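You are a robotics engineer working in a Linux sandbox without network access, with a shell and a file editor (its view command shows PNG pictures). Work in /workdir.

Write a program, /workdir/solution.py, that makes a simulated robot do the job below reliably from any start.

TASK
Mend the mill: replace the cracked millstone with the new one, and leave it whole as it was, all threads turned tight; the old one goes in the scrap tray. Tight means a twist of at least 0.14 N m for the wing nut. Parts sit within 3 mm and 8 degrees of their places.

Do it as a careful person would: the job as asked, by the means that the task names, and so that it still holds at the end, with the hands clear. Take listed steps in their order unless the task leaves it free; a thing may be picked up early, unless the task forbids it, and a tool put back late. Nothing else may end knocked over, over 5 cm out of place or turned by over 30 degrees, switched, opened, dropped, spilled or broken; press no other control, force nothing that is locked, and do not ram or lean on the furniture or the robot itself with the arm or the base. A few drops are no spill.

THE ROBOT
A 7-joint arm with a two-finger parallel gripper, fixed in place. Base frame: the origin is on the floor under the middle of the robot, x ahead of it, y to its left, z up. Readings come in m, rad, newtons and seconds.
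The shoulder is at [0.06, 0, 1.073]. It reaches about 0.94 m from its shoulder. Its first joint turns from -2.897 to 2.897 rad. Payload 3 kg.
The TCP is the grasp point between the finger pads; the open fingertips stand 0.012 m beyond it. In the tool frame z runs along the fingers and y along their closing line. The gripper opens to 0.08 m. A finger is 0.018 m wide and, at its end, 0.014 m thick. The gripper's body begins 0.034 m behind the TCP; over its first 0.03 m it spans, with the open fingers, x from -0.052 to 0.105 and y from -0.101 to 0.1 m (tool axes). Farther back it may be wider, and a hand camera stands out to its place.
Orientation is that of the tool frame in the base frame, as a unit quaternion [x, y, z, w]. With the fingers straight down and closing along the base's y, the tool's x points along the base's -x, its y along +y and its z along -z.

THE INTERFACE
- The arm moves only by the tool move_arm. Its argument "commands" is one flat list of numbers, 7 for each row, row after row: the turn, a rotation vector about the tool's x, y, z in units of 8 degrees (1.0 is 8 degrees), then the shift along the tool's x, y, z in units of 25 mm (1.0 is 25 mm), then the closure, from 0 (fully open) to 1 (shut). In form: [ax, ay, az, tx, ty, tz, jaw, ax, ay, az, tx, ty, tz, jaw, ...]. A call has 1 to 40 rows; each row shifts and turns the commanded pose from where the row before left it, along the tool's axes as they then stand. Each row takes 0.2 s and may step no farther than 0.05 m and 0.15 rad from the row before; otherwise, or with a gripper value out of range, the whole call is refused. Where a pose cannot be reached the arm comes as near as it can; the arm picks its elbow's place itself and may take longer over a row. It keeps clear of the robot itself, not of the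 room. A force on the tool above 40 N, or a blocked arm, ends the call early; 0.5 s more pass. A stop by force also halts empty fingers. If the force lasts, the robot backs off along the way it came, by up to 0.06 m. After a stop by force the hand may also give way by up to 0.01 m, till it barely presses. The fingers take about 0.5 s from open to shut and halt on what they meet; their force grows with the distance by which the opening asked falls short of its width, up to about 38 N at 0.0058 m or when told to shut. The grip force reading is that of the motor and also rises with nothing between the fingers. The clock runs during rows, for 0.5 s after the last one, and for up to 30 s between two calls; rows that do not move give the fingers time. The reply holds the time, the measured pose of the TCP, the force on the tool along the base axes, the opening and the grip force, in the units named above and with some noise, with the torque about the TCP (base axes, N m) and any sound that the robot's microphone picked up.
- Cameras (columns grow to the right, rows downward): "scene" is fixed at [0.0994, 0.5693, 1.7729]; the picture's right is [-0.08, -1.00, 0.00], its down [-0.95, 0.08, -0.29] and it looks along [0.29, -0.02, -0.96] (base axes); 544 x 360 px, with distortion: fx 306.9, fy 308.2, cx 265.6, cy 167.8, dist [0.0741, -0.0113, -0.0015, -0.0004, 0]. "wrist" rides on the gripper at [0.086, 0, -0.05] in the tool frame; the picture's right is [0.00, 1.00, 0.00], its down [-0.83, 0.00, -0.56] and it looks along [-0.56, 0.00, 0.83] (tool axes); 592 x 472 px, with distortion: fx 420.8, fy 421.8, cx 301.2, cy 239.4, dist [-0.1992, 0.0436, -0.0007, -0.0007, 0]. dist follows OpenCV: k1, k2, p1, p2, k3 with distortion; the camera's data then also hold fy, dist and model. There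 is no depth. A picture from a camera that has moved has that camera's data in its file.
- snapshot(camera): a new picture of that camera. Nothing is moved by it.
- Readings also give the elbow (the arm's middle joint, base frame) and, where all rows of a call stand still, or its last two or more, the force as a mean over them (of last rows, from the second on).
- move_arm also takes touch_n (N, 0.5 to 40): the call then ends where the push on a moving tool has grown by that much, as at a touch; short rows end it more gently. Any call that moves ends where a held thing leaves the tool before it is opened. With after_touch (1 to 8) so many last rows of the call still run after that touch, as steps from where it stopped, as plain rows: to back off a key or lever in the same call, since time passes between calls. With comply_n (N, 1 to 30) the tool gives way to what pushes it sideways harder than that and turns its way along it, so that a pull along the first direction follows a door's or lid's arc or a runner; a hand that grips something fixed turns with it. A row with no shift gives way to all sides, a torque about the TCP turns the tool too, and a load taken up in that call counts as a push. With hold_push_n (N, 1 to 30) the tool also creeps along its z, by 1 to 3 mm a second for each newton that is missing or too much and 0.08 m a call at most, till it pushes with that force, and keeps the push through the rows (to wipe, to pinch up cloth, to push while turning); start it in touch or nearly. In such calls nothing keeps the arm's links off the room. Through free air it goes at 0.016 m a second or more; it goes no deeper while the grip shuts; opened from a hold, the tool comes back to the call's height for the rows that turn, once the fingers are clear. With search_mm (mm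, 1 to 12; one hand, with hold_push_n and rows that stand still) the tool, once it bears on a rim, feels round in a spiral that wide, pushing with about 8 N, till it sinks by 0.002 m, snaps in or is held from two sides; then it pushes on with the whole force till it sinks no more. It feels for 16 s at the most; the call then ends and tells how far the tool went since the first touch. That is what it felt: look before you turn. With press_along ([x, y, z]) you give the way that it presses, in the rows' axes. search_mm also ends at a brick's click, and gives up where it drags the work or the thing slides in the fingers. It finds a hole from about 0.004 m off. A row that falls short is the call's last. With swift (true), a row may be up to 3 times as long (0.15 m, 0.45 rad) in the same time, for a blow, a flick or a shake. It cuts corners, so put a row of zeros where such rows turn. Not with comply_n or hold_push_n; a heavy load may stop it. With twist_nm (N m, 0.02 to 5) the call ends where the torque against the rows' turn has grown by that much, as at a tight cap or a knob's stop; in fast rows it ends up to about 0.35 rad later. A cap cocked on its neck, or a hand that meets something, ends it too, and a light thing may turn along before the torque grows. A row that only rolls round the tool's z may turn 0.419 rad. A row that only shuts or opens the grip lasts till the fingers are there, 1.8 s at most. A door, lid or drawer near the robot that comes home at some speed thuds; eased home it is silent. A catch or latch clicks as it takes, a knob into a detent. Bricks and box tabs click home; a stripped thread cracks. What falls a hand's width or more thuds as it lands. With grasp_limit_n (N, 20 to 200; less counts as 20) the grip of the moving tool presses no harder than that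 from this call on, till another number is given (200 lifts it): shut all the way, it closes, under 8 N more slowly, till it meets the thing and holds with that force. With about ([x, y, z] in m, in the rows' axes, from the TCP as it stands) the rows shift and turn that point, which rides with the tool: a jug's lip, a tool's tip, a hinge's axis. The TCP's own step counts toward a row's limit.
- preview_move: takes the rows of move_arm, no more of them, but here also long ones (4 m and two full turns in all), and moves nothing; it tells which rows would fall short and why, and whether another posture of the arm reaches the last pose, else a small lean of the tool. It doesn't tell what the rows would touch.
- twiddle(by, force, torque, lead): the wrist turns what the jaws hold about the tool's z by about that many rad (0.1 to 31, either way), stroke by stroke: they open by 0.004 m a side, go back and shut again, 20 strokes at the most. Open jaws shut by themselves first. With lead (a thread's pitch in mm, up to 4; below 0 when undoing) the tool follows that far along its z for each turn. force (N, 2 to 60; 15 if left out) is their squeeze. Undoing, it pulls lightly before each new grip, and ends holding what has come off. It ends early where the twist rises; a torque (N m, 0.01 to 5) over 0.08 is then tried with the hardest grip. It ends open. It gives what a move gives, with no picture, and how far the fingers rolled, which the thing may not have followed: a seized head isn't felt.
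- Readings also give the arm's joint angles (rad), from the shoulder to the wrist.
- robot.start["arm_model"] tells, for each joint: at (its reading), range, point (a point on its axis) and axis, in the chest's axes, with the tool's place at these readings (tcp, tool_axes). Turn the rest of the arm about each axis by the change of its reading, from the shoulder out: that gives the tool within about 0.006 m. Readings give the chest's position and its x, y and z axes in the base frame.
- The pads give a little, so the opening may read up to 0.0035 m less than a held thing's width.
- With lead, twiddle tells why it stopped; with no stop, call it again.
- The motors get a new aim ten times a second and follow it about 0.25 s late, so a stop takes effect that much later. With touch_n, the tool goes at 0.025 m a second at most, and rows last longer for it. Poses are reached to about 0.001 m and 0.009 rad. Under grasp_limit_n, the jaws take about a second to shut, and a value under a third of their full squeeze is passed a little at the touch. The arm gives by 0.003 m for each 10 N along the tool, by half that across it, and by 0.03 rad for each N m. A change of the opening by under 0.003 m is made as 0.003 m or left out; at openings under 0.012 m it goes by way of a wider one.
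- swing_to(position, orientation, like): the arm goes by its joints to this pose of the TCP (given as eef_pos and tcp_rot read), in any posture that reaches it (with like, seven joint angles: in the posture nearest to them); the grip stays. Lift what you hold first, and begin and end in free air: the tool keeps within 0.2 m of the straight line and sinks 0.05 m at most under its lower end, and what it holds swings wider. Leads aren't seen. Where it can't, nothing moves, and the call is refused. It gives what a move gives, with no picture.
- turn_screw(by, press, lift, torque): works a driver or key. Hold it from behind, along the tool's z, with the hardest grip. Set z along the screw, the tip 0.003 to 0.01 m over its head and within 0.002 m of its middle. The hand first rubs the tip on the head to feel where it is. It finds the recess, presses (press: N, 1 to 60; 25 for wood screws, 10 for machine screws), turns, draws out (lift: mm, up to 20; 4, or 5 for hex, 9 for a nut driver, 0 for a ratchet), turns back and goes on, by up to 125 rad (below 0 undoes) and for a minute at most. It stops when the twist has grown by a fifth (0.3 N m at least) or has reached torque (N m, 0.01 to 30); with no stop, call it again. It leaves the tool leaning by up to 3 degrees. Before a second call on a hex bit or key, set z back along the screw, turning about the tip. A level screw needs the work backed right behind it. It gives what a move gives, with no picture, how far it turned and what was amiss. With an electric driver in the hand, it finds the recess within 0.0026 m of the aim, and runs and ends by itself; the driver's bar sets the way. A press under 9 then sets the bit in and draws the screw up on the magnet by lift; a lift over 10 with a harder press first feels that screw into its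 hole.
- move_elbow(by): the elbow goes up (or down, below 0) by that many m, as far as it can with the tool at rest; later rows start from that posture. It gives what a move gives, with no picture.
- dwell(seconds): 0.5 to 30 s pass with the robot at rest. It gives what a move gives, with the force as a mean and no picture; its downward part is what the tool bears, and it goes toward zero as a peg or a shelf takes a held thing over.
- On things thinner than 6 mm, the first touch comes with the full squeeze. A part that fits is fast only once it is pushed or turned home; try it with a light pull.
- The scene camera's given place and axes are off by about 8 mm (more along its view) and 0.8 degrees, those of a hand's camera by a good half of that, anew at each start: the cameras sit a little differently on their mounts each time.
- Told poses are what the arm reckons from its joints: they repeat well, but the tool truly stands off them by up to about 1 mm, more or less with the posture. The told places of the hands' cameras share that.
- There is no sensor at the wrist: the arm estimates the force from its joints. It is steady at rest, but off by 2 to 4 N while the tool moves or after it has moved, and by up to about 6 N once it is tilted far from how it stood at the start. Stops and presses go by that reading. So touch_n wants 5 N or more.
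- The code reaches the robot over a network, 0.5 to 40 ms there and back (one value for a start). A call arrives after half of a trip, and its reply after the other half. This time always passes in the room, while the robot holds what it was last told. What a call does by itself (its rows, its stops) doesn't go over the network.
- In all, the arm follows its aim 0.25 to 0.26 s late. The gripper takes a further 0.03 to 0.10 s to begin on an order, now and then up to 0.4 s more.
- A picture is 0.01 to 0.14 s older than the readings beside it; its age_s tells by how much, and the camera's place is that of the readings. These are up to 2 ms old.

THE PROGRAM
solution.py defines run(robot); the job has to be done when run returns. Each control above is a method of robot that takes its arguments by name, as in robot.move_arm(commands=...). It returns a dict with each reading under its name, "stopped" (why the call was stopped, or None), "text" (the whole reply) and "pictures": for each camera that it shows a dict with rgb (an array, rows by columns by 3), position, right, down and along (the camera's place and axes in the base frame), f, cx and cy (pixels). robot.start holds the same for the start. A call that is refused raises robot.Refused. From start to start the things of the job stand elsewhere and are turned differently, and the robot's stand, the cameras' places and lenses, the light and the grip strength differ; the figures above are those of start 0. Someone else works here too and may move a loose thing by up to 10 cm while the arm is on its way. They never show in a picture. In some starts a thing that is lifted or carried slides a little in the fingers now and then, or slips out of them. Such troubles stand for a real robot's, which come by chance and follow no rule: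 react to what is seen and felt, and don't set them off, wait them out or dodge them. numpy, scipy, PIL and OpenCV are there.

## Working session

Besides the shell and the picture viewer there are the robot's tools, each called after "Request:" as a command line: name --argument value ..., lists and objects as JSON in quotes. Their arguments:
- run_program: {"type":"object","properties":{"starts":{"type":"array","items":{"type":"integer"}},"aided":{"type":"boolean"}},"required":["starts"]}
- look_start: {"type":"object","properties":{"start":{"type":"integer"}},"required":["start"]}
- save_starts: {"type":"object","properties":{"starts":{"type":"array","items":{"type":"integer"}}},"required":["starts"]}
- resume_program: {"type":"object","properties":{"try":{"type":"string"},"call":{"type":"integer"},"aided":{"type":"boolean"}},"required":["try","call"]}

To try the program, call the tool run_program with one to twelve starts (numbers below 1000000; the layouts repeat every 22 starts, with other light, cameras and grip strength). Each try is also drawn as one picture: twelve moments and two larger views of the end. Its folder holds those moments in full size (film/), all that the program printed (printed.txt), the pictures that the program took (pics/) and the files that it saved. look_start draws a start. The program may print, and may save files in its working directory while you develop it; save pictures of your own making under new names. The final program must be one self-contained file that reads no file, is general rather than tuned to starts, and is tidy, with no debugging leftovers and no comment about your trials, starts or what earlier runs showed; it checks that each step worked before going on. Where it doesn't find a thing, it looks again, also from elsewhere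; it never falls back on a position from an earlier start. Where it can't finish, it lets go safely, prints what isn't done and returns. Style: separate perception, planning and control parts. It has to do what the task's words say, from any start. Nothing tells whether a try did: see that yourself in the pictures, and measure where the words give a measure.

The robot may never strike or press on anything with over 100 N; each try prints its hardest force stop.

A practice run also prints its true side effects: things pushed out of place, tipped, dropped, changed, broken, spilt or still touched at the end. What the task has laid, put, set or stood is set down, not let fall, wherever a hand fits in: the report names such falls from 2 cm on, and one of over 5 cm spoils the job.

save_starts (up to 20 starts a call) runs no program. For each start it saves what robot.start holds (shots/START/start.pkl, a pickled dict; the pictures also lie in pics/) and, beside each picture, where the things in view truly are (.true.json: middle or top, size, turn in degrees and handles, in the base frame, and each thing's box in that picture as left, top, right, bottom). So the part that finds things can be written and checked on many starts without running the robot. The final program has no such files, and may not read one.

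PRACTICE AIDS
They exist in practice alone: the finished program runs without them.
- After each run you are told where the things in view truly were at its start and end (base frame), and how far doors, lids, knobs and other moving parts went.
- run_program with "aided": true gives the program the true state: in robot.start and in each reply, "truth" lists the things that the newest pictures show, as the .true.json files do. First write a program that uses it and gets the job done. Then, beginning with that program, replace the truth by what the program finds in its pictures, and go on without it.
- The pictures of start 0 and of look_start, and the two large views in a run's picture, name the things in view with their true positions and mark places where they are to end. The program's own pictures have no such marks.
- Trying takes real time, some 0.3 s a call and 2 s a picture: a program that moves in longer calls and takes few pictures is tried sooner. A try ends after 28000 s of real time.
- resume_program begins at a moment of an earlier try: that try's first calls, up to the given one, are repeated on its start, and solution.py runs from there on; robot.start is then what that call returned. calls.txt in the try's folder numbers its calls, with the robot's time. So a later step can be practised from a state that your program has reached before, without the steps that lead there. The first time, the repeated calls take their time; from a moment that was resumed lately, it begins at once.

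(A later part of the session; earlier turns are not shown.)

```bash
cd /workdir && cat src/10_geometry.py src/20_shape.py src/25_parts.py
```

```text
"""Mend the seed mill: take it apart, scrap the cracked stone and rebuild it with the new one."""
import collections
import functools
import itertools

import cv2
import numpy as np
from scipy.spatial import ConvexHull
from scipy.spatial.transform import Rotation

rad = np.radians
UP = np.array([0.0, 0.0, 1.0])

TABLE = 0.74            # height of the table top; heights on the mill count from it
SPINDLE_TIP = 0.150
THREAD_TOP = 0.144      # the nut's underside stands this high where its thread takes
PITCH = 0.00125
OPEN = 0.08             # the gripper's widest opening
SHOULDER = np.array([0.06, 0.0, 0.0])


class Setback(Exception):
    """Something did not go as planned; the step looks again and starts over."""


# ---------------------------------------------------------------- geometry

def turn(vector):
    return Rotation.from_rotvec(vector).as_matrix()


def turn_vector(matrix):
    return Rotation.from_matrix(matrix).as_rotvec()


def frame(position=(0, 0, 0), axes=np.eye(3)):
    pose = np.eye(4)
    pose[:3, :3], pose[:3, 3] = axes, position
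    return pose


def tool_pose(reading):
    return frame(reading['eef_pos'], Rotation.from_quat(reading['tcp_rot']).as_matrix())


def upright(position, yaw):
    return frame(position, turn(UP * yaw))


def invert(pose):
    return frame(-pose[:3, :3].T @ pose[:3, 3], pose[:3, :3].T)


def carry(pose, points):
    return np.asarray(points) @ pose[:3, :3].T + pose[:3, 3]


def shifted(pose, shift):
    return frame(pose[:3, 3] + shift, pose[:3, :3])


def turned(pose, vector, centre):
    """The pose after a turn about a point, both given in the base frame."""
    return frame(centre, turn(vector)) @ frame(-np.asarray(centre)) @ pose


def yaw_of(pose):
    return np.arctan2(pose[1, 0], pose[0, 0])


def tilt_of(pose):
    return np.arccos(np.clip(pose[2, 2], -1, 1))


def wrap(angle, period=2 * np.pi):
    return (angle + period / 2) % period - period / 2


def bearing(point):
    return np.arctan2(point[..., 1] - SHOULDER[1], point[..., 0] - SHOULDER[0])


def heading(angle):
    return np.stack([np.cos(angle), np.sin(angle), np.zeros_like(angle, dtype=float)], -1)


def length(vector):
    return np.linalg.norm(vector, axis=-1)


def apart(first, second):
    """The level distance between points."""
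    return length((first - second)[..., :2])


def pose_error(pose, guess):
    return np.r_[pose[:3, 3] - guess[:3, 3], turn_vector(pose[:3, :3] @ guess[:3, :3].T)]


def hand(yaw, lean=0.0):
    """Tool axes with x toward yaw and the fingers down; a lean tips them toward yaw."""
    return turn(UP * yaw) @ np.diag([1.0, -1.0, -1.0]) @ turn([0, lean, 0])


def nudged(pose, change):
    return frame(pose[:3, 3] + change[:3], turn(change[3:]) @ pose[:3, :3])


# ---------------------------------------------------------------- shapes of the things

class Shape:
    """A rigid thing as the edges that a picture shows of it and the convex solids that fill it.

    Edges run anticlockwise seen from above; their sign says whether the inner side is the
    brighter (1) or the darker (-1) one, or that this is unknown (0).
    """

    def __init__(self, spacing):
        self.spacing = spacing
        self.marks = np.zeros((0, 7))
        self.cones = []
        self.solids = []

    def line(self, start, end, sign=0):
        start, end = np.array(start, float), np.array(end, float)
        count = max(2, int(length(end - start) / self.spacing))
        points = start + np.outer((np.arange(count) + 0.5) / count, end - start)
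        self._mark(points, np.tile((end - start) / length(end - start), (count, 1)), sign)

    def loop(self, corners, sign=0):
        for start, end in zip(corners, np.roll(corners, -1, 0)):
            self.line(start, end, sign)

    def ring(self, radius, z, sign=0, centre=(0, 0)):
        count = max(12, int(2 * np.pi * radius / self.spacing))
        angles = np.arange(count) * 2 * np.pi / count
        self._mark(radius * heading(angles) + [*centre, z], heading(angles + np.pi / 2), sign)

    def cone(self, low_radius, low, high_radius, high, centre=(0, 0), outline=True):
        around = heading(np.arange(24) * np.pi / 12)
        self.solid(np.vstack([low_radius * around + [*centre, low], high_radius * around + [*centre, high]]))
        if outline:
            self.cones.append((low_radius, low, high_radius, high, np.array([*centre, 0.0])))

    def block(self, low, high):
        self.solid(np.array(list(itertools.product(*zip(low, high)))))

    def solid(self, corners):
        planes = np.unique(np.round(ConvexHull(corners).equations, 6), axis=0)
        self.solids.append((corners, planes))

    def add(self, other, z):
        """Take in another shape that stands z higher."""
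        self.marks = np.vstack([self.marks, other.marks + np.eye(7)[2] * z])
        self.cones += [(first, low + z, second, high + z, centre) for first, low, second, high, centre in other.cones]
        for corners, _ in other.solids:
            self.solid(corners + z * UP)

    def _mark(self, points, tangents, sign):
        self.marks = np.vstack([self.marks, np.column_stack([points, tangents, np.full(len(points), sign)])])

    def edges(self, eye):
        """Edge samples (point, tangent, sign), with the outlines of round parts as seen from eye."""
        marks = [self.marks]
        for low_radius, low, high_radius, high, centre in self.cones:
            away = eye - centre
            radius = low_radius + (high_radius - low_radius) * (away[2] - low) / (high - low)
            if abs(radius) >= length(away[:2]):
                continue
            count = max(2, int((high - low) / self.spacing))
            for side in (-1, 1):
                out = heading(np.arctan2(away[1], away[0]) + side * np.arccos(radius / length(away[:2])))
                run = (high_radius - low_radius) * out + (high - low) * UP
                points = centre + low_radius * out + low * UP + np.outer((np.arange(count) + 0.5) / count, run)
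                marks.append(np.column_stack([points, np.tile([*run / length(run), 0], (count, 1))]))
        return np.vstack(marks)

    def hides(self, points, eye, margin):
        """Which points lie behind the solids, grown by margin; all in the shape's own frame."""
        hidden = np.zeros(len(points), bool)
        for _, planes in self.solids:
            start = points @ planes[:, :3].T + planes[:, 3] - margin
            rate = (eye - points) @ planes[:, :3].T + 1e-12
            crossing = -start / rate
            enter = np.where(rate < 0, crossing, 0).max(1).clip(0)
            leave = np.where(rate > 0, crossing, 1).min(1).clip(None, 1)
            hidden |= enter < leave
        return hidden

    def distance(self, points):
        """A lower bound of each point's distance from the solids, below zero inside them."""
        return np.min([(points @ planes[:, :3].T + planes[:, 3]).max(-1) for _, planes in self.solids], 0)

    def corners(self):
        return np.vstack([corners for corners, _ in self.solids])

    def skin(self, spacing):
        """Points spread over the solids' faces."""
        shares = np.array([(a, b, 30 - a - b) for a in range(31) for b in range(31 - a)]) / 30
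        points = np.vstack([shares @ corners[face] for corners, _ in self.solids
                            for face in ConvexHull(corners).simplices])
        return points[np.unique(np.round(points / spacing), axis=0, return_index=True)[1]]


def rectangle(half_x, half_y, z):
    return np.array([[half_x, half_y, z], [-half_x, half_y, z], [-half_x, -half_y, z], [half_x, -half_y, z]])


def foot_shape():
    shape = Shape(0.004)
    shape.block([-0.0997, -0.0746, 0], [0.0997, 0.0746, 0.016])
    shape.loop(rectangle(0.0997, 0.0746, 0.0155), 1)
    shape.cone(0.0578, 0.022, 0.024, 0.040, outline=False)
    shape.ring(0.0578, 0.022, -1)
    shape.cone(0.044, 0.058, 0.0488, 0.0735, outline=False)
    shape.ring(0.0488, 0.0735)
    shape.ring(0.0457, 0.0735, -1)
    shape.cone(0.021, 0.030, 0.021, 0.082, outline=False)
    shape.ring(0.021, 0.082, 1)
    shape.cone(0.004, 0.087, 0.004, SPINDLE_TIP - 0.001)
    shape.ring(0.003, SPINDLE_TIP, 1)
    return shape


def stone_shape(grooved):
    shape = Shape(0.002)
    shape.cone(0.0288, 0, 0.0288, 0.02)
    shape.ring(0.0288, 0)
    shape.ring(0.0288, 0.02)
    if grooved:
        for angle in rad(np.arange(-1.7, 358, 20)):
            for y, sign in ((0.0066, 1), (0.0055, -1)):
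                shape.line(*carry(upright(0.02 * UP, angle), [[0.0075, y, 0], [0.026, y, 0]]), sign)
    return shape


def runner_shape():
    shape = Shape(0.002)
    shape.cone(0.029, 0, 0.029, 0.022)
    shape.cone(0.009, 0.022, 0.009, 0.028, outline=False)
    shape.ring(0.029, 0)
    shape.ring(0.029, 0.026)
    shape.ring(0.0261, 0.026, -1)
    for angle in rad(np.arange(0, 360, 60)):
        shape.ring(0.0044, 0.0218, -1, 0.0174 * heading(angle)[:2])
    return shape


def crank_shape():
    shape, knob = Shape(0.0015), (0.0857, 0)
    shape.cone(0.014, 0, 0.014, 0.0118)
    shape.ring(0.014, 0)
    shape.ring(0.014, 0.0118)
    shape.ring(0.0058, 0.0118)
    shape.block([0, -0.007, 0.0075], [0.093, 0.007, 0.0115])
    for y in (-0.007, 0.007):
        shape.line([0.014, y, 0.0113], [0.08, y, 0.0113])
    shape.cone(0.0055, 0, 0.0055, 0.0075, knob, outline=False)
    shape.cone(0.0065, 0.0115, 0.0117, 0.021, knob)
    shape.cone(0.0117, 0.021, 0.0117, 0.044, knob)
    shape.cone(0.0117, 0.044, 0.008, 0.048, knob, outline=False)
    return shape


def nut_shape():
    shape = Shape(0.0012)
    shape.cone(0.009, 0, 0.009, 0.012)
    shape.ring(0.009, 0)
    shape.ring(0.009, 0.012)
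    shape.ring(0.0049, 0.012, -1)
    wing = 0.001 * np.array([[7.2, 12], [10.8, 22], [13.5, 24.2], [18.4, 23.6], [20.6, 21], [20.4, 12], [18, 9], [9, 4.5]])
    for side in (-1, 1):
        faces = [np.array([[side * x, y, z] for x, z in wing]) for y in (-0.00195, 0.00195)]
        shape.solid(np.vstack(faces))
        for face in faces:
            for start, end in zip(face, face[1:]):
                shape.line(start, end)
    return shape


def tray_shape():
    shape = Shape(0.005)
    shape.block([-0.075, -0.06, 0], [0.075, 0.06, 0.004])
    for side in (-1, 1):
        shape.block([side * 0.072, -0.06, 0], [side * 0.075, 0.06, 0.025])
        shape.block([-0.075, side * 0.057, 0], [0.075, side * 0.06, 0.025])
    shape.loop(rectangle(0.0746, 0.0596, 0.0246))
    shape.loop(rectangle(0.0746, 0.0596, 0.001))
    return shape


def leaflet_shape():
    """The sheet leans back from the middle of its lower edge, toward y."""
    shape = Shape(0.008)
    sheet = np.array([[-0.211, 0, 0.002], [0.211, 0, 0.002], [0.211, 0.15, 0.265], [-0.211, 0.15, 0.265]])
    shape.solid(np.vstack([sheet, [[-0.211, 0.19, 0], [0.211, 0.19, 0]]]))
    shape.loop(sheet)
    return shape


@functools.lru_cache(maxsize=None)
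def finger_shape(gap):
    shape = Shape(0.002)
    for side in (-1, 1):
        tip = [[x, side * (gap / 2 + y), z] for x in (-0.009, 0.009) for y in (0, 0.0145) for z in (-0.007, 0.011)]
        root = [[x, side * (gap / 2 + y), -0.034] for x in (-0.011, 0.011) for y in (0.010, 0.027)]
        shape.solid(np.array(tip))
        shape.solid(np.array(tip[::2] + root))
    return shape


def palm_shape():
    shape = Shape(0.01)
    shape.solid(np.vstack([rectangle(0.022, 0.102, -0.034), rectangle(0.032, 0.104, -0.06), rectangle(0.032, 0.104, -0.1)]))
    shape.cone(0.053, -0.25, 0.053, -0.06)
    shape.block([0.03, -0.022, -0.085], [0.106, 0.022, -0.034])
    return shape


Grasp = collections.namedtuple('Grasp', 'tool opening width')


class Thing:
    """Something on the table: what is known of its kind, and its pose when it was last seen.

    colour is the one by which it is spotted; that colour covers about area (m^2) around spot.
    symmetry is the turn about its axis after which it looks the same; lying lists the rolls about
    its x axis at which it can rest when it has fallen over.
    """

    def __init__(self, name, shape, colour, area, spot, symmetry, lying=()):
        self.name, self.shape, self.colour, self.area = name, shape, colour, area
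        self.spot, self.symmetry = np.array(spot, float), rad(symmetry)
        self.rests = [self.resting(frame(axes=turn([roll, 0, 0])), 0) for roll in rad([0, *lying])]
        self.pose, self.seen = np.eye(4), False

    @property
    def position(self):
        return self.pose[:3, 3]

    @property
    def middle(self):
        return carry(self.pose, self.spot)

    def resting(self, pose, floor):
        """The pose, raised or lowered till the thing's lowest point is at the floor's height."""
        return shifted(pose, UP * (floor - carry(pose, self.shape.corners())[:, 2].min()))


class Part(Thing):
    """A thing that goes on the spindle, at the height seat; its grasps are given in its own frame."""

    def __init__(self, name, seat, grasps, *looks, **more):
        super().__init__(name, *looks, **more)
        self.seat, self.grasps = seat, grasps


class World:
    """All things of the job, and which part the hand holds at which pose in the tool's frame."""

    def __init__(self):
        by_rim = [Grasp(frame(0.016 * UP, hand(yaw, rad(45))), OPEN, 0.0565) for yaw in rad(np.arange(0, 360, 10))]
        by_arm = [Grasp(frame([0.047, 0, 0.0145], hand(np.pi)), 0.036, 0.0132)]
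        by_hub = [Grasp(frame(0.015 * UP, hand(yaw)), 0.052, 0.0168) for yaw in (0, np.pi)]
        self.mill = Thing('mill', foot_shape(), 'tan', 0.03, [0, 0, 0.016], 180)
        self.tray = Thing('scrap tray', tray_shape(), 'yellow', 0.02, [0, 0, 0.015], 180)
        self.leaflet = Thing('leaflet', leaflet_shape(), 'white', 0.13, [0, 0, 0], 360)
        self.old = Part('cracked stone', 0.082, by_rim, stone_shape(False), 'grey', 0.003, [0, 0, 0.01], 10, lying=[90])
        self.new = Part('new stone', 0.082, by_rim, stone_shape(True), 'white', 0.003, [0, 0, 0.012], 20, lying=[90, 180])
        self.runner = Part('runner', 0.102, by_rim, runner_shape(), 'grey', 0.003, [0, 0, 0.014], 60, lying=[90, 180])
        self.crank = Part('crank', 0.124, by_arm, crank_shape(), 'white', 0.0016, [0.03, 0, 0.01], 360, lying=[-90, 90])
        self.nut = Part('wing nut', 0.136, by_hub, nut_shape(), 'yellow', 0.0006, [0, 0, 0.012], 180, lying=[110])
        self.stack = [self.old, self.runner, self.crank, self.nut]
        self.parts = [self.new, *self.stack]
        self.held, self.grip = None, None

    def whole_mill(self):
        """The mill as one thing, with its stack of parts on it."""
        shape = foot_shape()
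        for part in self.stack:
            shape.add(part.shape, part.seat)
        return Thing('mill', shape, self.mill.colour, self.mill.area, self.mill.spot, 360)

    def standing(self):
        return [thing for thing in (self.mill, self.tray, self.leaflet, *self.parts)
                if thing.seen and thing is not self.held]

    def bodies(self, *without):
        return [(thing.shape, thing.pose) for thing in self.standing() if thing not in without]

    def on_spindle(self, height, yaw):
        return upright(self.mill.position + height * UP, yaw)

    def height(self, part):
        """How high a part's underside stands on the spindle."""
        return part.position[2] - self.mill.position[2]

    def mounted(self):
        """The parts that are on the spindle, or were when last seen."""
        return [part for part in self.parts if part is not self.held
                and apart(part.position, self.mill.position) < 0.008 and part.position[2] > TABLE + 0.07]

    def floor(self, point, thing):
        """The height of what bears a thing at this point: the mill's board, the tray or the table."""
        for bearer, half_size, height in ((self.mill, [0.1, 0.075], 0.016), (self.tray, [0.075, 0.06], 0.004)):
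            if thing in self.parts and bearer.seen and np.all(abs(carry(invert(bearer.pose), point)[:2]) < half_size):
                return TABLE + height
        return TABLE


def drooping(pose, angle):
    """The pose of the crank once it has tipped over the rim of the runner's boss by this angle."""
    return turned(pose, angle * pose[:3, 1], carry(pose, [0.013, 0, 0.006]))
```

```bash
cd /workdir && cat src/30_view.py src/35_find.py src/38_eyes.py
```

```text
# ---------------------------------------------------------------- perception

def camera_pose(picture):
    axes = np.column_stack([picture['right'], picture['down'], picture['along']])
    return frame(picture['position'], turn(turn_vector(axes)))


def chroma(rgb):
    logs = np.log(rgb.astype(np.float32) + 6)
    return logs[..., [0, 2]] - logs[..., [1]]


def commonest_chroma(rgb):
    values = chroma(cv2.blur(rgb, (5, 5)))[::3, ::3].reshape(-1, 2)
    counts, first, second = np.histogram2d(*values.T, bins=60, range=[[-1.5, 1.5]] * 2)
    row, column = np.unravel_index(cv2.blur(counts, (3, 3)).argmax(), counts.shape)
    return np.array([first[row], second[column]]) + 0.025


class Mount:
    """How the hand camera sits on the tool: as told, and the correction found by calibration."""

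    def __init__(self, told):
        self.told = told
        self.correction = np.eye(4)


class View:
    """One picture of the hand camera, with its colours scaled so that the table is (1, 1, 1)."""

    def __init__(self, picture, mount, table_chroma, gap):
        self.mount = mount
        self.told = camera_pose(picture)
        self.tool = self.told @ invert(mount.told)
        self.fingers = finger_shape(round(gap, 3))
        self.focal = np.array([picture['f'], picture['fy']])
        self.centre = np.array([picture['cx'], picture['cy']])
        self.lens = np.array(picture['dist'], float)
        rgb = np.asarray(picture['rgb'])
        self.size = np.array(rgb.shape[1::-1])
        smooth = cv2.GaussianBlur(rgb, (0, 0), 1.2)
        alike = length(chroma(smooth) - table_chroma) < 0.2
        table = np.median(smooth[alike] if alike.sum() > 500 else smooth.reshape(-1, 3), axis=0)
        self.image = cv2.GaussianBlur(rgb.astype(np.float32), (0, 0), 0.6) * np.float32(1 / table[1])
        self.colour = (smooth / table).astype(np.float32)
        self._gradients = {}

    @property
    def camera(self):
        return self.told @ self.mount.correction

    @property
    def eye(self):
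        return self.camera[:3, 3]

    def gradients(self, step):
        """The colour's change across and down the picture, over about step pixels."""
        if step not in self._gradients:
            smooth = cv2.GaussianBlur(self.image, (0, 0), 0.55 * step)
            self._gradients[step] = [cv2.Sobel(smooth, -1, *order, scale=step / 8) for order in ((1, 0), (0, 1))]
        return self._gradients[step]

    def project(self, points):
        """Pixels of base-frame points; those far outside the picture get a place off it."""
        local = carry(invert(self.camera), points)
        depth = np.maximum(local[..., 2], 1e-3)
        x, y = np.clip(local[..., 0] / depth, -1.2, 1.2), np.clip(local[..., 1] / depth, -1.2, 1.2)
        k1, k2, p1, p2, k3 = self.lens
        square = x * x + y * y
        scale = 1 + square * (k1 + square * (k2 + square * k3))
        bent = np.stack([x * scale + 2 * p1 * x * y + p2 * (square + 2 * x * x),
                         y * scale + p1 * (square + 2 * y * y) + 2 * p2 * x * y], -1)
        return bent * self.focal + self.centre

    def on_level(self, pixels, z):
        """Where the rays through these pixels meet the level plane at height z."""
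        matrix = np.array([[self.focal[0], 0, self.centre[0]], [0, self.focal[1], self.centre[1]], [0, 0, 1]])
        flat = cv2.undistortPoints(np.array(pixels, float).reshape(-1, 1, 2), matrix, self.lens)[:, 0]
        rays = np.column_stack([flat, np.ones(len(flat))]) @ self.camera[:3, :3].T
        return self.eye + rays * ((z - self.eye[2]) / np.minimum(rays[:, 2], -1e-3))[:, None]

    def mask(self, colour):
        """The pixels of a colour, judged against that of the table."""
        red, green, blue = np.moveaxis(self.colour + 0.04, -1, 0)
        warm, cold = red / green, blue / green
        return {'table': (warm < 1.22) & (np.abs(cold - 1) < 0.2),
                'tan': (warm > 1.6) & (warm < 2.6) & (cold > 0.5) & (cold < 0.82),
                'yellow': (warm < 2.4) & (cold < 0.56),
                'grey': (warm > 1.25) & (warm < 1.9) & (cold > 0.8),
                'white': (warm > 1.25) & (warm < 1.9) & (cold > 0.76) & (green > 0.75)}[colour]

    def covered(self, bodies):
        """The pixels that the fingers and these bodies take up, but for flat ones that can bear a thing."""
        cover = np.zeros(self.size[::-1], np.uint8)
        for shape, pose in [(self.fingers, self.tool), *bodies]:
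            for corners, _ in shape.solids:
                points = carry(pose, corners)
                if points[:, 2].max() < TABLE + 0.018:
                    continue
                points = (points[:, None] + (points - points[:, None]) * np.linspace(0, 0.5, 4)[:, None, None, None])
                points = points[(points - self.eye) @ self.camera[:3, 2] > 0.01]
                if len(points):
                    cv2.fillConvexPoly(cover, cv2.convexHull(self.project(points).astype(np.int32)), 1)
        return cv2.dilate(cover, np.ones((9, 9))) > 0

    def shows(self, mask, points):
        """Which points lie in the picture on the pixels of a mask."""
        pixels = self.project(points)
        inside = self.inside(pixels)
        columns, rows = (pixels * inside[..., None]).round().astype(int).T
        return inside & mask[rows, columns].T

    def inside(self, pixels, border=3):
        return np.all((pixels > border) & (pixels < self.size - 1 - border), -1)

    def sees(self, points, others=()):
        """Which points lie in the picture and behind neither the fingers nor the other things."""
        seen = self.inside(self.project(points))
        for shape, pose in [(self.fingers, self.tool), *others]:
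            back = invert(pose)
            seen[seen] = ~shape.hides(carry(back, points[seen]), carry(back, self.eye), 0.001)
        return seen

    def edges(self, shape, pose, others=()):
        """The visible edge samples of a shape at a pose, in the shape's frame."""
        eye = carry(invert(pose), self.eye)
        marks = shape.edges(eye)
        marks = marks[~shape.hides(marks[:, :3], eye, -0.0005)]
        return marks[self.sees(carry(pose, marks[:, :3]), others)]

    def normals(self, points, tangents):
        """Pixels of edge samples and the unit steps across the edges toward their inner sides."""
        pixels = self.project(points)
        run = self.project(points + 1e-4 * tangents) - pixels
        return pixels, run[..., ::-1] * [1, -1] / (length(run)[..., None] + 1e-9)


def sample(image, pixels):
    pixels = np.asarray(pixels, np.float32)
    return cv2.remap(image, pixels[..., 0], pixels[..., 1], cv2.INTER_LINEAR, borderMode=cv2.BORDER_REPLICATE)


def contrast(change, signs):
    """How strongly colour steps (last axis) speak for edges of the given signs."""
    return np.where(signs == 0, length(change) / np.sqrt(3), (signs * change.mean(-1)).clip(0))


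def match_edges(view, shape, pose, reach, others=()):
    """For each visible edge sample, the step in pixels to the likeliest picture edge within reach.

    Returns the points, the steps, how a point's motion changes its step, and the edges' strengths.
    """
    marks = view.edges(shape, pose, others)
    points = carry(pose, marks[:, :3])
    if len(marks) == 0:
        return points, np.zeros(0), np.zeros((0, 3)), np.zeros(0)
    pixels, normals = view.normals(points, marks[:, 3:6] @ pose[:3, :3].T)
    steps = np.arange(-np.ceil(reach) - 2, np.ceil(reach) + 2.1, 0.5)
    across = pixels[:, None] + steps[:, None] * normals[:, None]
    along = normals[:, None, ::-1] * [1, -1]
    profile = sum(sample(view.image, across + side * along) for side in (-1, 0, 1)) / 3
    strength = contrast(profile[:, 3:] - profile[:, :-3], marks[:, 6:])
    steps = (steps[3:] + steps[:-3])[1:-1] / 2
    before, here, after = strength[:, :-2], strength[:, 1:-1], strength[:, 2:]
    merit = np.sqrt(here) * np.exp(-(steps / reach) ** 2) * ((here >= before) & (here > after))
    best = np.arange(len(marks)), merit.argmax(1)
    bend = np.minimum(before[best] - 2 * here[best] + after[best], -1e-6)
    offsets = steps[best[1]] + (0.25 * (before[best] - after[best]) / bend).clip(-0.5, 0.5)
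    slopes = np.column_stack([((view.project(points + 1e-5 * axis) - pixels) * normals).sum(1) / 1e-5
                              for axis in np.eye(3)])
    return points, offsets, slopes, np.where(merit[best] > 0, (here[best] - 0.015) / 0.04, 0).clip(0, 1)


def edge_weights(offsets, strengths, reach):
    return strengths / (1 + (offsets / (0.35 * reach)) ** 2) ** 2


Sighting = collections.namedtuple('Sighting', 'pose quality information')
LIKELY, SURE = 0.45, 0.7     # qualities of a sighting


def fit(view, shape, guess, spread, others=(), start=None, reaches=(5, 4, 3, 2, 2)):
    """The pose near guess whose edges lie best on the picture's; its quality is the share that do.

    spread tells how far the pose may differ: shifts along and turns about the base axes.
    """
    pose, prior = guess if start is None else start, 1 / np.square(spread)
    for reach in reaches:
        points, offsets, slopes, strengths = match_edges(view, shape, pose, reach, others)
        if len(points) < 20:
            return Sighting(pose, 0.0, np.diag(prior))
        rates = np.hstack([slopes, np.cross(points - pose[:3, 3], slopes)])
        change = np.zeros(6)
        for _ in range(3):
            weighted = rates.T * edge_weights(offsets - rates @ change, strengths, reach) * 4 / reach ** 2
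            information = weighted @ rates + np.diag(prior)
            change = np.linalg.solve(information, weighted @ offsets - prior * pose_error(pose, guess))
        pose = nudged(pose, change)
    return Sighting(pose, float(np.mean(strengths * (np.abs(offsets - rates @ change) < 1.2))), information)


def slide(view, shape, pose, spread, others):
    """Slide a shape's outline over the picture; returns (score, pose) for the places where it matches."""
    marks = view.edges(shape, pose, others)
    if len(marks) < 20:
        return []
    marks = marks[np.linspace(0, len(marks) - 1, min(len(marks), 240)).astype(int)]
    points = carry(pose, marks[:, :3])
    pixels, normals = view.normals(points, marks[:, 3:6] @ pose[:3, :3].T)
    middle = points.mean(0)
    rates = (view.project(middle + 1e-4 * np.eye(3)) - view.project(middle)).T / 1e-4 * spread[:3]
    radius = 2.5 * np.linalg.norm(rates, 2)
    step = int(np.clip(radius / 14, 2, 4))
    axis = np.arange(-(radius // step) - 1, radius // step + 2) * step
    grid = np.stack(np.meshgrid(axis, axis), -1).reshape(-1, 2)
    across, down = (sample(gradient, pixels + grid[:, None]) for gradient in view.gradients(step))
    strength = contrast(across * normals[:, :1] + down * normals[:, 1:], marks[:, 6])
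    scores = (strength / (strength + 0.08)).mean(1).astype(np.float32)
    peaks = np.flatnonzero(scores >= cv2.dilate(scores.reshape(len(axis), -1), np.ones((3, 3))).ravel())
    back = np.linalg.pinv(rates) * np.array(spread[:3])[:, None]
    return [(scores[peak], shifted(pose, back @ grid[peak])) for peak in peaks[np.argsort(-scores[peaks])[:3]]]


def locate(view, shape, guesses, spread, others=(), tries=3):
    """The best sighting of a shape that lies within spread of one of the guessed poses."""
    places = [(score, start, guess) for guess in guesses
              for score, start in slide(view, shape, guess, spread, others)]
    places.sort(key=lambda place: -place[0])
    sightings = [fit(view, shape, guess, spread, others, start) for _, start, guess in places[:tries]]
    return max(sightings, key=lambda seen: seen.quality, default=Sighting(guesses[0], 0.0, None))


def calibrate(views, sightings, guess):
    """Correct the camera's mount so that sightings of one standing thing agree; returns its pose."""
    mount = views[0].mount
    information = np.diag(1 / np.square([0.05, 0.05, 0.001, 0.001, 0.001, 1] + [0.005, 0.005, 0.008] + [0.01] * 3))
    pull = -information @ np.r_[np.zeros(6), pose_error(mount.correction, np.eye(4))]
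    for view, seen in zip(views, sightings):
        axes = view.told[:3, :3]
        lever = np.cross(axes.T, seen.pose[:3, 3] - view.eye).T
        rates = np.hstack([np.eye(6), -np.block([[axes, lever], [np.zeros((3, 3)), axes]])])
        weight = np.linalg.inv(np.linalg.inv(seen.information) + np.diag(np.square([0.0003] * 3 + [0.002] * 3)))
        information += rates.T @ weight @ rates
        pull += rates.T @ weight @ pose_error(seen.pose, guess)
    change = np.linalg.solve(information, pull)
    mount.correction = nudged(mount.correction, change[6:])
    return nudged(guess, change[:6])


def spot(view, thing, bodies):
    """Places of patches that have the thing's colour and about its size, the likeliest first."""
    mask = (view.mask(thing.colour) & ~view.covered(bodies)).astype(np.uint8)
    mask = cv2.morphologyEx(cv2.morphologyEx(mask, cv2.MORPH_OPEN, np.ones((3, 3))), cv2.MORPH_CLOSE, np.ones((5, 5)))
    ground = view.mask('table') | view.mask('tan') | view.mask('yellow')
    height = TABLE + thing.spot[2]
    found = []
    for outline in cv2.findContours(mask, cv2.RETR_EXTERNAL, cv2.CHAIN_APPROX_NONE)[0]:
        if len(outline) < 12:
            continue
        moments = cv2.moments(cv2.convexHull(view.on_level(outline[:, 0], height)[:, :2].astype(np.float32)))
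        if not thing.area / 5 < moments['m00'] < thing.area * 5:
            continue
        place = np.array([moments['m10'] / moments['m00'], moments['m01'] / moments['m00'], height])
        patch = cv2.fillConvexPoly(np.zeros_like(mask), cv2.convexHull(outline), 1)
        around = cv2.dilate(patch, np.ones((19, 19))) > cv2.dilate(patch, np.ones((11, 11)))
        if around.any() and ground[around].mean() > 0.35 and apart(place, SHOULDER) < 1.0:
            found.append((abs(np.log(moments['m00'] / thing.area)) - ground[around].mean(), place))
    return [place for _, place in sorted(found, key=lambda entry: entry[0])]


def recognise(view, thing, place, floor, bodies):
    """The best sighting of a thing that rests somehow on a level floor, at a place from spot."""
    sightings = []
    for rest in thing.rests:
        guesses = []
        for yaw in np.arange(0, (thing.symmetry if abs(rest[2, 2]) > 0.9 else 2 * np.pi) - 1e-6, rad(10)):
            pose = upright(floor * UP, yaw) @ rest
            middle = carry(pose, thing.spot)
            guesses.append(shifted(pose, view.on_level(view.project(place), middle[2])[0] - middle))
        sightings.append(locate(view, thing.shape, guesses, [0.006, 0.006, 0.003, 0.03, 0.03, 0.15], bodies, 4))
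        if sightings[0].quality > SURE:
            break
    return max(sightings, key=lambda seen: seen.quality)


class Ground:
    """A map of the table top: where the views show it bare, and where they show something else."""

    CELL = 0.006

    def __init__(self, views, bodies):
        self.points = self._grid(1.2) + TABLE * UP
        self.bare, self.taken = np.zeros((2, *self.points.shape[:2]), bool)
        for view in views:
            table = view.mask('table')
            self.bare |= view.shows(table & ~view.covered([]), self.points)
            self.taken |= view.shows(~table & ~view.covered(bodies), self.points)
        self.taken &= ~self.bare
        self.room = self.CELL * cv2.distanceTransform(cv2.medianBlur(self.bare.astype(np.uint8), 3), cv2.DIST_L2, 5)

    def _grid(self, half_size):
        axis = np.arange(-(half_size // self.CELL), half_size // self.CELL + 1) * self.CELL
        return np.stack([*np.meshgrid(axis, axis), np.zeros((len(axis), len(axis)))], -1)

    def block(self, point):
        """Note that something now lies near this point."""
        self.room = np.minimum(self.room, apart(self.points, point) - 0.06)

    def notch(self, half_width):
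        """Where a board of this width stands across the view: (how well it fits, its lower edge's pose)."""
        evidence = self.bare.astype(np.float32) - self.taken
        places = []
        for yaw in rad(np.arange(0, 360, 2)):
            x, y, _ = np.moveaxis(self._grid(half_width + 0.05) @ turn(UP * yaw), -1, 0)
            front, back = (-0.03 < y) & (y < 0), (0 < y) & (y < 0.03)
            within, beside = np.abs(x) < half_width, np.abs(np.abs(x) - half_width - 0.02) < 0.02
            pattern = 1.0 * (within & front) - (within & back) + 4.0 * (beside & back)
            scores = cv2.filter2D(evidence, -1, pattern / np.abs(pattern).sum())
            places.append((scores.max(), upright(self.points.reshape(-1, 3)[scores.argmax()], yaw)))
        return max(places, key=lambda place: place[0])


class Eyes:
    """Takes pictures with the hand camera and keeps the world's poses up to date from them."""

    def __init__(self, robot, world):
        self.robot, self.world = robot, world
        self.mount = Mount(invert(tool_pose(robot.start)) @ camera_pose(robot.start['pictures']['wrist']))
        self.table_chroma = None

    def scene_bearing(self):
        """The direction in which the fixed camera looks at the table."""
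        position, along = camera_pose(self.robot.start['pictures']['scene'])[:3, [3, 2]].T
        return bearing(position + along * (TABLE - position[2]) / along[2])

    def look(self, gap):
        picture = self.robot.snapshot(camera='wrist')['pictures']['wrist']
        if self.table_chroma is None:
            self.table_chroma = commonest_chroma(np.asarray(picture['rgb']))
        view = View(picture, self.mount, self.table_chroma, gap)
        if self.world.held:
            self.world.held.pose = view.tool @ self.world.grip
        return view

    def others(self, thing):
        """All that can hide the thing, a part in the hand included."""
        held = self.world.held
        return self.world.bodies(thing) + ([(held.shape, held.pose)] if held not in (None, thing) else [])

    def accept(self, thing, seen):
        """Take a good enough sighting as the thing's pose; the mill takes its parts along."""
        if seen.quality < LIKELY:
            return False
        if thing is self.world.mill:
            for part in self.world.mounted():
                part.pose = seen.pose @ invert(thing.pose) @ part.pose
        thing.pose, thing.seen = seen.pose, True
        return True

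    def calibrate(self, views, whole):
        """Correct the camera's mount from views of the whole mill, and place the mill and its parts."""
        for size in (0.006, 0.003, 0.001):
            spread = [size] * 3 + [3 * size] * 3
            sightings = [locate(view, whole.shape, [whole.pose], spread) for view in views]
            if min(seen.quality for seen in sightings) < LIKELY:
                raise Setback('the mill is not where it was first seen')
            whole.pose = calibrate(views, sightings, whole.pose)
        if max(length(seen.pose[:3, 3] - whole.position) for seen in sightings) > 0.002:
            raise Setback('the views of the mill do not agree')
        mill = self.world.mill
        mill.pose, mill.seen = upright(whole.position, yaw_of(whole.pose)), True
        for part in self.world.stack:
            part.pose, part.seen = self.world.on_spindle(part.seat, yaw_of(mill.pose)), True

    def pick_out(self, views, thing):
        """Look for a thing wherever the views show the table; a sighting in full view counts most."""
        others, best, best_score = self.others(thing), Sighting(thing.pose, 0.0, None), 0
        for view in views:
            for place in spot(view, thing, others)[:3]:
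                if best_score < SURE:
                    seen = recognise(view, thing, place, self.world.floor(place, thing), others)
                    score = seen.quality * view.inside(view.project(carry(seen.pose, thing.shape.corners()))).mean()
                    if score > best_score:
                        best, best_score = seen, score
        if thing is self.world.mill and abs(wrap(yaw_of(best.pose) - yaw_of(thing.pose))) > np.pi / 2:
            best = best._replace(pose=best.pose @ upright(0 * UP, np.pi))
        return self.accept(thing, best)

    def follow(self, view, thing):
        """Refine the pose of a thing that should still be about where it was; tells whether it is."""
        turns = np.arange(-2, 3) * min(thing.symmetry / 5, rad(10))
        if thing in self.world.mounted():
            heights = {self.world.height(thing), thing.seat}
            return self._on_spindle(view, thing, heights, yaw_of(thing.pose) + turns)
        guesses = [turned(thing.pose, angle * UP, thing.position) for angle in turns]
        steady = thing is self.world.mill
        spread = [0.002, 0.002, 1e-4, 1e-4, 1e-4, 0.02] if steady else [0.004, 0.004, 0.0005, 0.005, 0.005, 0.1]
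        return self.accept(thing, locate(view, thing.shape, guesses, spread, self.others(thing)))

    def _on_spindle(self, view, part, heights, yaws):
        guesses = [self.world.on_spindle(height, yaw) for height in heights for yaw in yaws]
        tilt = 0.005
        if part is self.world.crank:
            guesses, tilt = [drooping(guess, angle) for guess in guesses for angle in rad([1, 6, 12])], 0.04
        spread = [0.001, 0.001, 0.003, tilt, tilt, 0.1]
        return self.accept(part, locate(view, part.shape, guesses, spread, self.others(part), 5))

    def search(self, view, thing):
        """Look for a missing thing: on the spindle if it was near it, and on all that lies below."""
        world = self.world
        if thing in world.parts and apart(thing.position, world.mill.position) < 0.05:
            if not self.follow(view, world.mill):
                self.pick_out([view], world.mill)
            heights = np.arange(thing.seat, SPINDLE_TIP, 0.006)[:3]
            if self._on_spindle(view, thing, heights, np.arange(0, thing.symmetry, rad(8))):
                return True
        return self.pick_out([view], thing)

    def measure_grip(self, view):
        """Find how the held part sits in the fingers; tells whether it could be seen there."""
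        part = self.world.held
        turns = rad([0, -12, 12, -24, 24]) if part is self.world.nut else [0]
        guesses = [turned(part.pose, angle * part.pose[:3, 2], part.position) for angle in turns]
        seen = locate(view, part.shape, guesses, [0.003, 0.003, 0.003, 0.03, 0.03, 0.1], self.others(part))
        if self.accept(part, seen):
            self.world.grip = invert(view.tool) @ part.pose
        return seen.quality >= LIKELY

    def is_bare(self, view, point):
        """Whether nothing but the table shows around a point on it."""
        around = point + np.vstack([radius * heading(np.arange(24) * np.pi / 12) for radius in (0.02, 0.04, 0.06)])
        return view.shows(~view.mask('table') & ~view.covered(self.others(None)), around).mean() < 0.1
```

```bash
cd /workdir && cat src/40_kinematics.py src/45_planner.py src/50_arm.py
```

```text
# ---------------------------------------------------------------- planning

class Kinematics:
    """The arm's model; it works on many postures at once."""

    SWIVELS = np.arange(-1.6, 1.7, 0.4)

    def __init__(self, start):
        model = start['arm_model']
        chest = frame(start['chest position'], np.transpose(start['chest axes']))
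        self.zero = np.array(model['at'])
        self.low, self.high = np.transpose(model['range'])
        self.low[[3, 5]] = 0.5, 0.1     # keeps the elbow up and the wrist bent
        self.points = carry(chest, model['point'])
        self.axes = (model['axis'] / length(model['axis'])[:, None]) @ chest[:3, :3].T
        self.tool = chest @ frame(model['tcp'], np.transpose(model['tool_axes']))

    def forward(self, joints):
        """Tool poses, and a point on each joint's axis with its direction."""
        pose, step = np.tile(np.eye(4), (2, len(joints), 1, 1))
        points, axes = [], []
        for point, axis, angles in zip(self.points, self.axes, (joints - self.zero).T):
            points.append(pose[:, :3, :3] @ point + pose[:, :3, 3])
            axes.append(pose[:, :3, :3] @ axis)
            step[:, :3, :3] = turn(np.outer(angles, axis))
            step[:, :3, 3] = point - step[:, :3, :3] @ point
            pose = pose @ step
        return pose @ self.tool, np.stack(points, 1), np.stack(axes, 1)

    def solve(self, poses, joints, rounds):
        """Postures near joints that reach the poses, the third joint held, and their room to the limits."""
        for _ in range(rounds):
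            tools, points, axes = self.forward(joints)
            errors = np.hstack([poses[:, :3, 3] - tools[:, :3, 3],
                                0.3 * turn_vector(poses[:, :3, :3] @ tools[:, :3, :3].swapaxes(1, 2))])
            rates = np.concatenate([np.cross(axes, tools[:, None, :3, 3] - points), 0.3 * axes], 2)
            rates[:, 2] = 0
            steps = np.linalg.solve(rates @ rates.swapaxes(1, 2) + 2e-4 * np.eye(7), rates @ errors[..., None])[..., 0]
            joints = joints + steps * 0.4 / np.abs(steps).max(1, keepdims=True).clip(0.4)
        middle = (self.low + self.high) / 2
        joints = middle + wrap(joints - middle)
        room = np.minimum(joints - self.low, self.high - joints).min(1)
        return joints, np.where(length(errors) < 0.001, room, -1)

    def postures(self, stages):
        """For each series of nearby poses (stage, series), its easiest postures and the strain in them."""
        stages = np.repeat(stages, len(self.SWIVELS), 1)
        swivels = np.resize(self.SWIVELS, stages.shape[1])
        azimuths, across = bearing(stages[0, :, :3, 3]), stages[0, :, :3, 1]
        rolls = azimuths - np.arctan2(across[:, 1], across[:, 0]) + np.pi / 2
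        seeds = np.column_stack(np.broadcast_arrays(azimuths - 0.7 * swivels, 0.3, swivels, 1.9, 0, 1, rolls))
        postures, rooms = [], []
        for stage in stages:
            joints, room = self.solve(stage, postures[-1] if postures else seeds, 8 if postures else 16)
            steady = np.abs(joints - postures[-1]).max(1) < 1.5 if postures else True
            postures.append(joints)
            rooms.append(np.where(steady, room, -1))
        room = np.min(rooms, 0)
        strain = np.where(room > 0.03, 0.05 / room.clip(0.03, 0.5) + 0.3 * swivels ** 2, np.inf)
        best = strain.reshape(-1, len(self.SWIVELS)).argmin(1) + np.arange(0, len(strain), len(self.SWIVELS))
        return np.array(postures)[:, best], strain[best]


def above(pose):
    """The pose from which the hand goes straight down to work at this one."""
    return shifted(pose, UP * np.clip(TABLE + 0.19 - pose[2, 3], 0, 0.08))


def overhead(pose, height=0.25):
    """The pose raised above the mill's top, and drawn in to where the arm reaches at that height."""
    position = pose[:3, 3]
    inward = -heading(bearing(position)) * max(0, apart(position, SHOULDER) - 0.76)
    return shifted(pose, inward + UP * max(0, TABLE + height - position[2]))


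class Planner:
    """Chooses grasps, places and postures that the arm reaches with ease and with room around the hand."""

    AMPLE = 0.04

    def __init__(self, start, world):
        self.world, self.arm = world, Kinematics(start)
        self.palm = palm_shape().skin(0.01)
        self.ground = None

    def clearance(self, joints, opening, bodies):
        """For each posture, the least distance of the hand and the forearm from the bodies."""
        tools, pivots, _ = self.arm.forward(joints)
        skin = np.vstack([self.palm, finger_shape(opening).skin(0.006)])
        points = skin @ tools[:, :3, :3].swapaxes(1, 2) + tools[:, None, :3, 3]
        forearm = np.stack([pivots[:, 4], 0.7 * pivots[:, 4] + 0.3 * pivots[:, 3]])
        room = np.full(len(joints), self.AMPLE)
        for shape, pose in bodies:
            local, corners = carry(invert(pose), points), shape.corners()
            near = np.all((local > corners.min(0) - self.AMPLE) & (local < corners.max(0) + self.AMPLE), -1)
            np.minimum.at(room, np.nonzero(near)[0], shape.distance(local[near]))
            room = np.minimum(room, shape.distance(carry(invert(pose), forearm)).min(0) - 0.08)
        return room

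    def costs(self, works, opening, part):
        """How awkward it is to handle a part at each of these tool poses; endless where it can't be done."""
        world = self.world
        at_spindle = apart((works[0] @ invert(part.grasps[0].tool))[:3, 3], world.mill.position) < 0.03
        bodies = world.bodies(part, *([world.mill, *world.mounted()] if at_spindle else []))
        postures, costs = self.arm.postures([[stage(work) for work in works] for stage in (overhead, above, np.array)])
        reached = np.isfinite(costs)
        if reached.any():
            room = np.min([self.clearance(joints[reached], opening, bodies) for joints in postures], 0)
            costs[reached] += np.where(room > 0.001, 0.003 / room.clip(0.001), np.inf)
        return costs

    @staticmethod
    def cheapest(options, costs, what):
        if not np.isfinite(costs).any():
            raise Setback(f'the hand cannot get at {what}')
        return options[int(np.argmin(costs))]

    def grasp(self, part, seat_yaw=None):
        """The best grasp of a part; with seat_yaw it also has to serve for seating it at that yaw."""
        opening = part.grasps[0].opening
        costs = self.costs([part.pose @ grasp.tool for grasp in part.grasps], opening, part)
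        if seat_yaw is not None:
            seat = self.world.on_spindle(part.seat, seat_yaw)
            costs += self.costs([seat @ grasp.tool for grasp in part.grasps], opening, part).clip(None, 3)
        return self.cheapest(part.grasps, costs, f'the {part.name}')

    def seating(self, part, yaw, leeway):
        """The yaw like this one at which the held part is best seated, if it is to turn by leeway either way."""
        yaws = yaw + np.arange(0, 2 * np.pi - 1e-6, part.symmetry)
        costs = sum(self.costs([self.world.on_spindle(part.seat, each + offset) @ invert(self.world.grip)
                                for each in yaws], part.grasps[0].opening, part) for offset in (-leeway, leeway))
        return self.cheapest(yaws, costs + (yaws != yaw), 'the spindle')

    def parking(self, part, tool):
        """A pose for the held part on bare table, near the mill and well away from all other things."""
        world = self.world
        points, room = self.ground.points[::6, ::6].reshape(-1, 3), self.ground.room[::6, ::6].ravel()
        for thing in world.standing():
            if thing in world.parts and thing not in world.mounted():
                room = np.minimum(room, apart(points, thing.middle) - 0.05)
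        merit = 3 * room.clip(None, 0.11) - apart(points, world.mill.position)
        merit -= 10 * (room < 0.06) + 3 * (np.abs(apart(points, SHOULDER) - 0.56) - 0.12).clip(0)
        places, costs = [], []
        for index in np.argsort(-merit)[:8]:
            for angle in rad(np.arange(-180, 180, 30)):
                yaw = yaw_of(tool @ world.grip) + bearing(points[index]) - bearing(tool[:3, 3]) + angle
                places.append(upright(points[index] - part.spot[0] * heading(yaw), yaw))
                costs.append(0.05 * abs(angle) - merit[index])
        costs += self.costs([place @ invert(world.grip) for place in places], part.grasps[0].opening, part)
        return self.cheapest(places, costs, 'a free place on the table')

    def in_tray(self, part, opening, yaws=rad(np.arange(0, 360, 10))):
        """A pose for the held part in the middle of the tray, tipped so that the palm clears the rim."""
        places = []
        for yaw in yaws:
            place = upright(self.world.tray.position, yaw)
            across = (place @ invert(self.world.grip))[:3, 1]
            places.append(part.resting(turned(place, -rad(10) * across, place[:3, 3]), TABLE + 0.004))
        costs = self.costs([place @ invert(self.world.grip) for place in places], opening, part)
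        return self.cheapest(places, costs, 'the scrap tray')

    def route(self, pose, joints, work, later):
        """The poses between which the arm swings on its way to work, and its posture at the second."""
        for height in (0.25, 0.33):
            first, last = overhead(pose, height), overhead(work, height)
            postures, strain = self.arm.postures([[stage] for stage in (last, above(work), work, *later)])
            if not np.isfinite(strain[0]):
                raise Setback('the arm does not reach that far')
            way = np.linspace(self.arm.solve(first[None], joints[None], 8)[0][0], postures[0, 0], 16)
            if self.clearance(way, OPEN, self.world.bodies()).min() > 0.025:
                break
        return first, last, postures[0, 0]

    def sweep(self, centre):
        """Poses from which the hand camera sees the table, outward from the bearing centre."""
        return [frame(SHOULDER + 0.42 * heading(azimuth) + (TABLE + 0.46) * UP, hand(azimuth + np.pi, rad(4)))
                for azimuth in centre + rad([0, -35, 35, -70, 70])]

    def round_the_mill(self, position):
        """Poses from which views of the mill tell how the camera sits on the hand."""
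        return [overhead(frame(position, hand(bearing(position) + rad(yaw), rad(lean))), 0.26)
                for yaw, lean in ((290, 45), (310, 0), (220, 0), (130, 0), (60, 45))]

    def lookouts(self, point):
        """Poses from which to search for something that was last known to be at or over a point."""
        near = [overhead(frame(point, hand(bearing(point) + rad(yaw), rad(20))), 0.3) for yaw in (290, 75)]
        return near + self.sweep(bearing(point))


# ---------------------------------------------------------------- control

class Arm:
    """Moves the tool through poses given in the base frame, and holds the latest readings."""

    def __init__(self, robot):
        self.robot = robot
        self.opening = OPEN
        self._read(robot.start)

    def _read(self, reply):
        self.pose, self.joints = tool_pose(reply), np.array(reply['joint angles'])
        self.gap, self.twist = reply['finger_gap'], reply['moment'][2]
        self.stopped = reply.get('stopped')

    def _call(self, control, **arguments):
        try:
            self._read(control(**arguments))
        except self.robot.Refused as refusal:
            raise Setback(f'the robot refused a move: {refusal}') from refusal

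    def _rows(self, start, goal, stride, roll):
        """Even steps from one pose to another; roll limits a step that turns about the tool's z alone."""
        vector, shift = turn_vector(start[:3, :3].T @ goal[:3, :3]), goal[:3, 3] - start[:3, 3]
        limit = roll if length(vector[:2]) < 1e-6 else min(roll, 0.12)
        count = int(max(length(shift) / stride, length(vector) / limit)) + 1
        return [[*vector / count / rad(8), *shift @ start[:3, :3] @ turn(vector * row / count) / count / 0.025,
                 1 - self.opening / OPEN] for row in range(count)]

    def move(self, *poses, stride=0.025, roll=0.12, **options):
        """Go through the poses, which the tool truly reaches if nothing stops it; tells whether it went on."""
        rows = [row for leg in zip([self.pose, *poses], poses) for row in self._rows(*leg, stride, roll)]
        for first in range(0, len(rows), 40):
            self._call(self.robot.move_arm, commands=np.ravel(rows[first:first + 40]).tolist(), **options)
            if self.stopped:
                break
        return not self.stopped

    def grip(self, opening):
        self.opening = opening
        self._call(self.robot.move_arm, commands=[0.0] * 6 + [1 - opening / OPEN])

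    def swing(self, pose, posture):
        self._call(self.robot.swing_to, position=pose[:3, 3].tolist(), like=posture.tolist(),
                   orientation=Rotation.from_matrix(pose[:3, :3]).as_quat().tolist())
```

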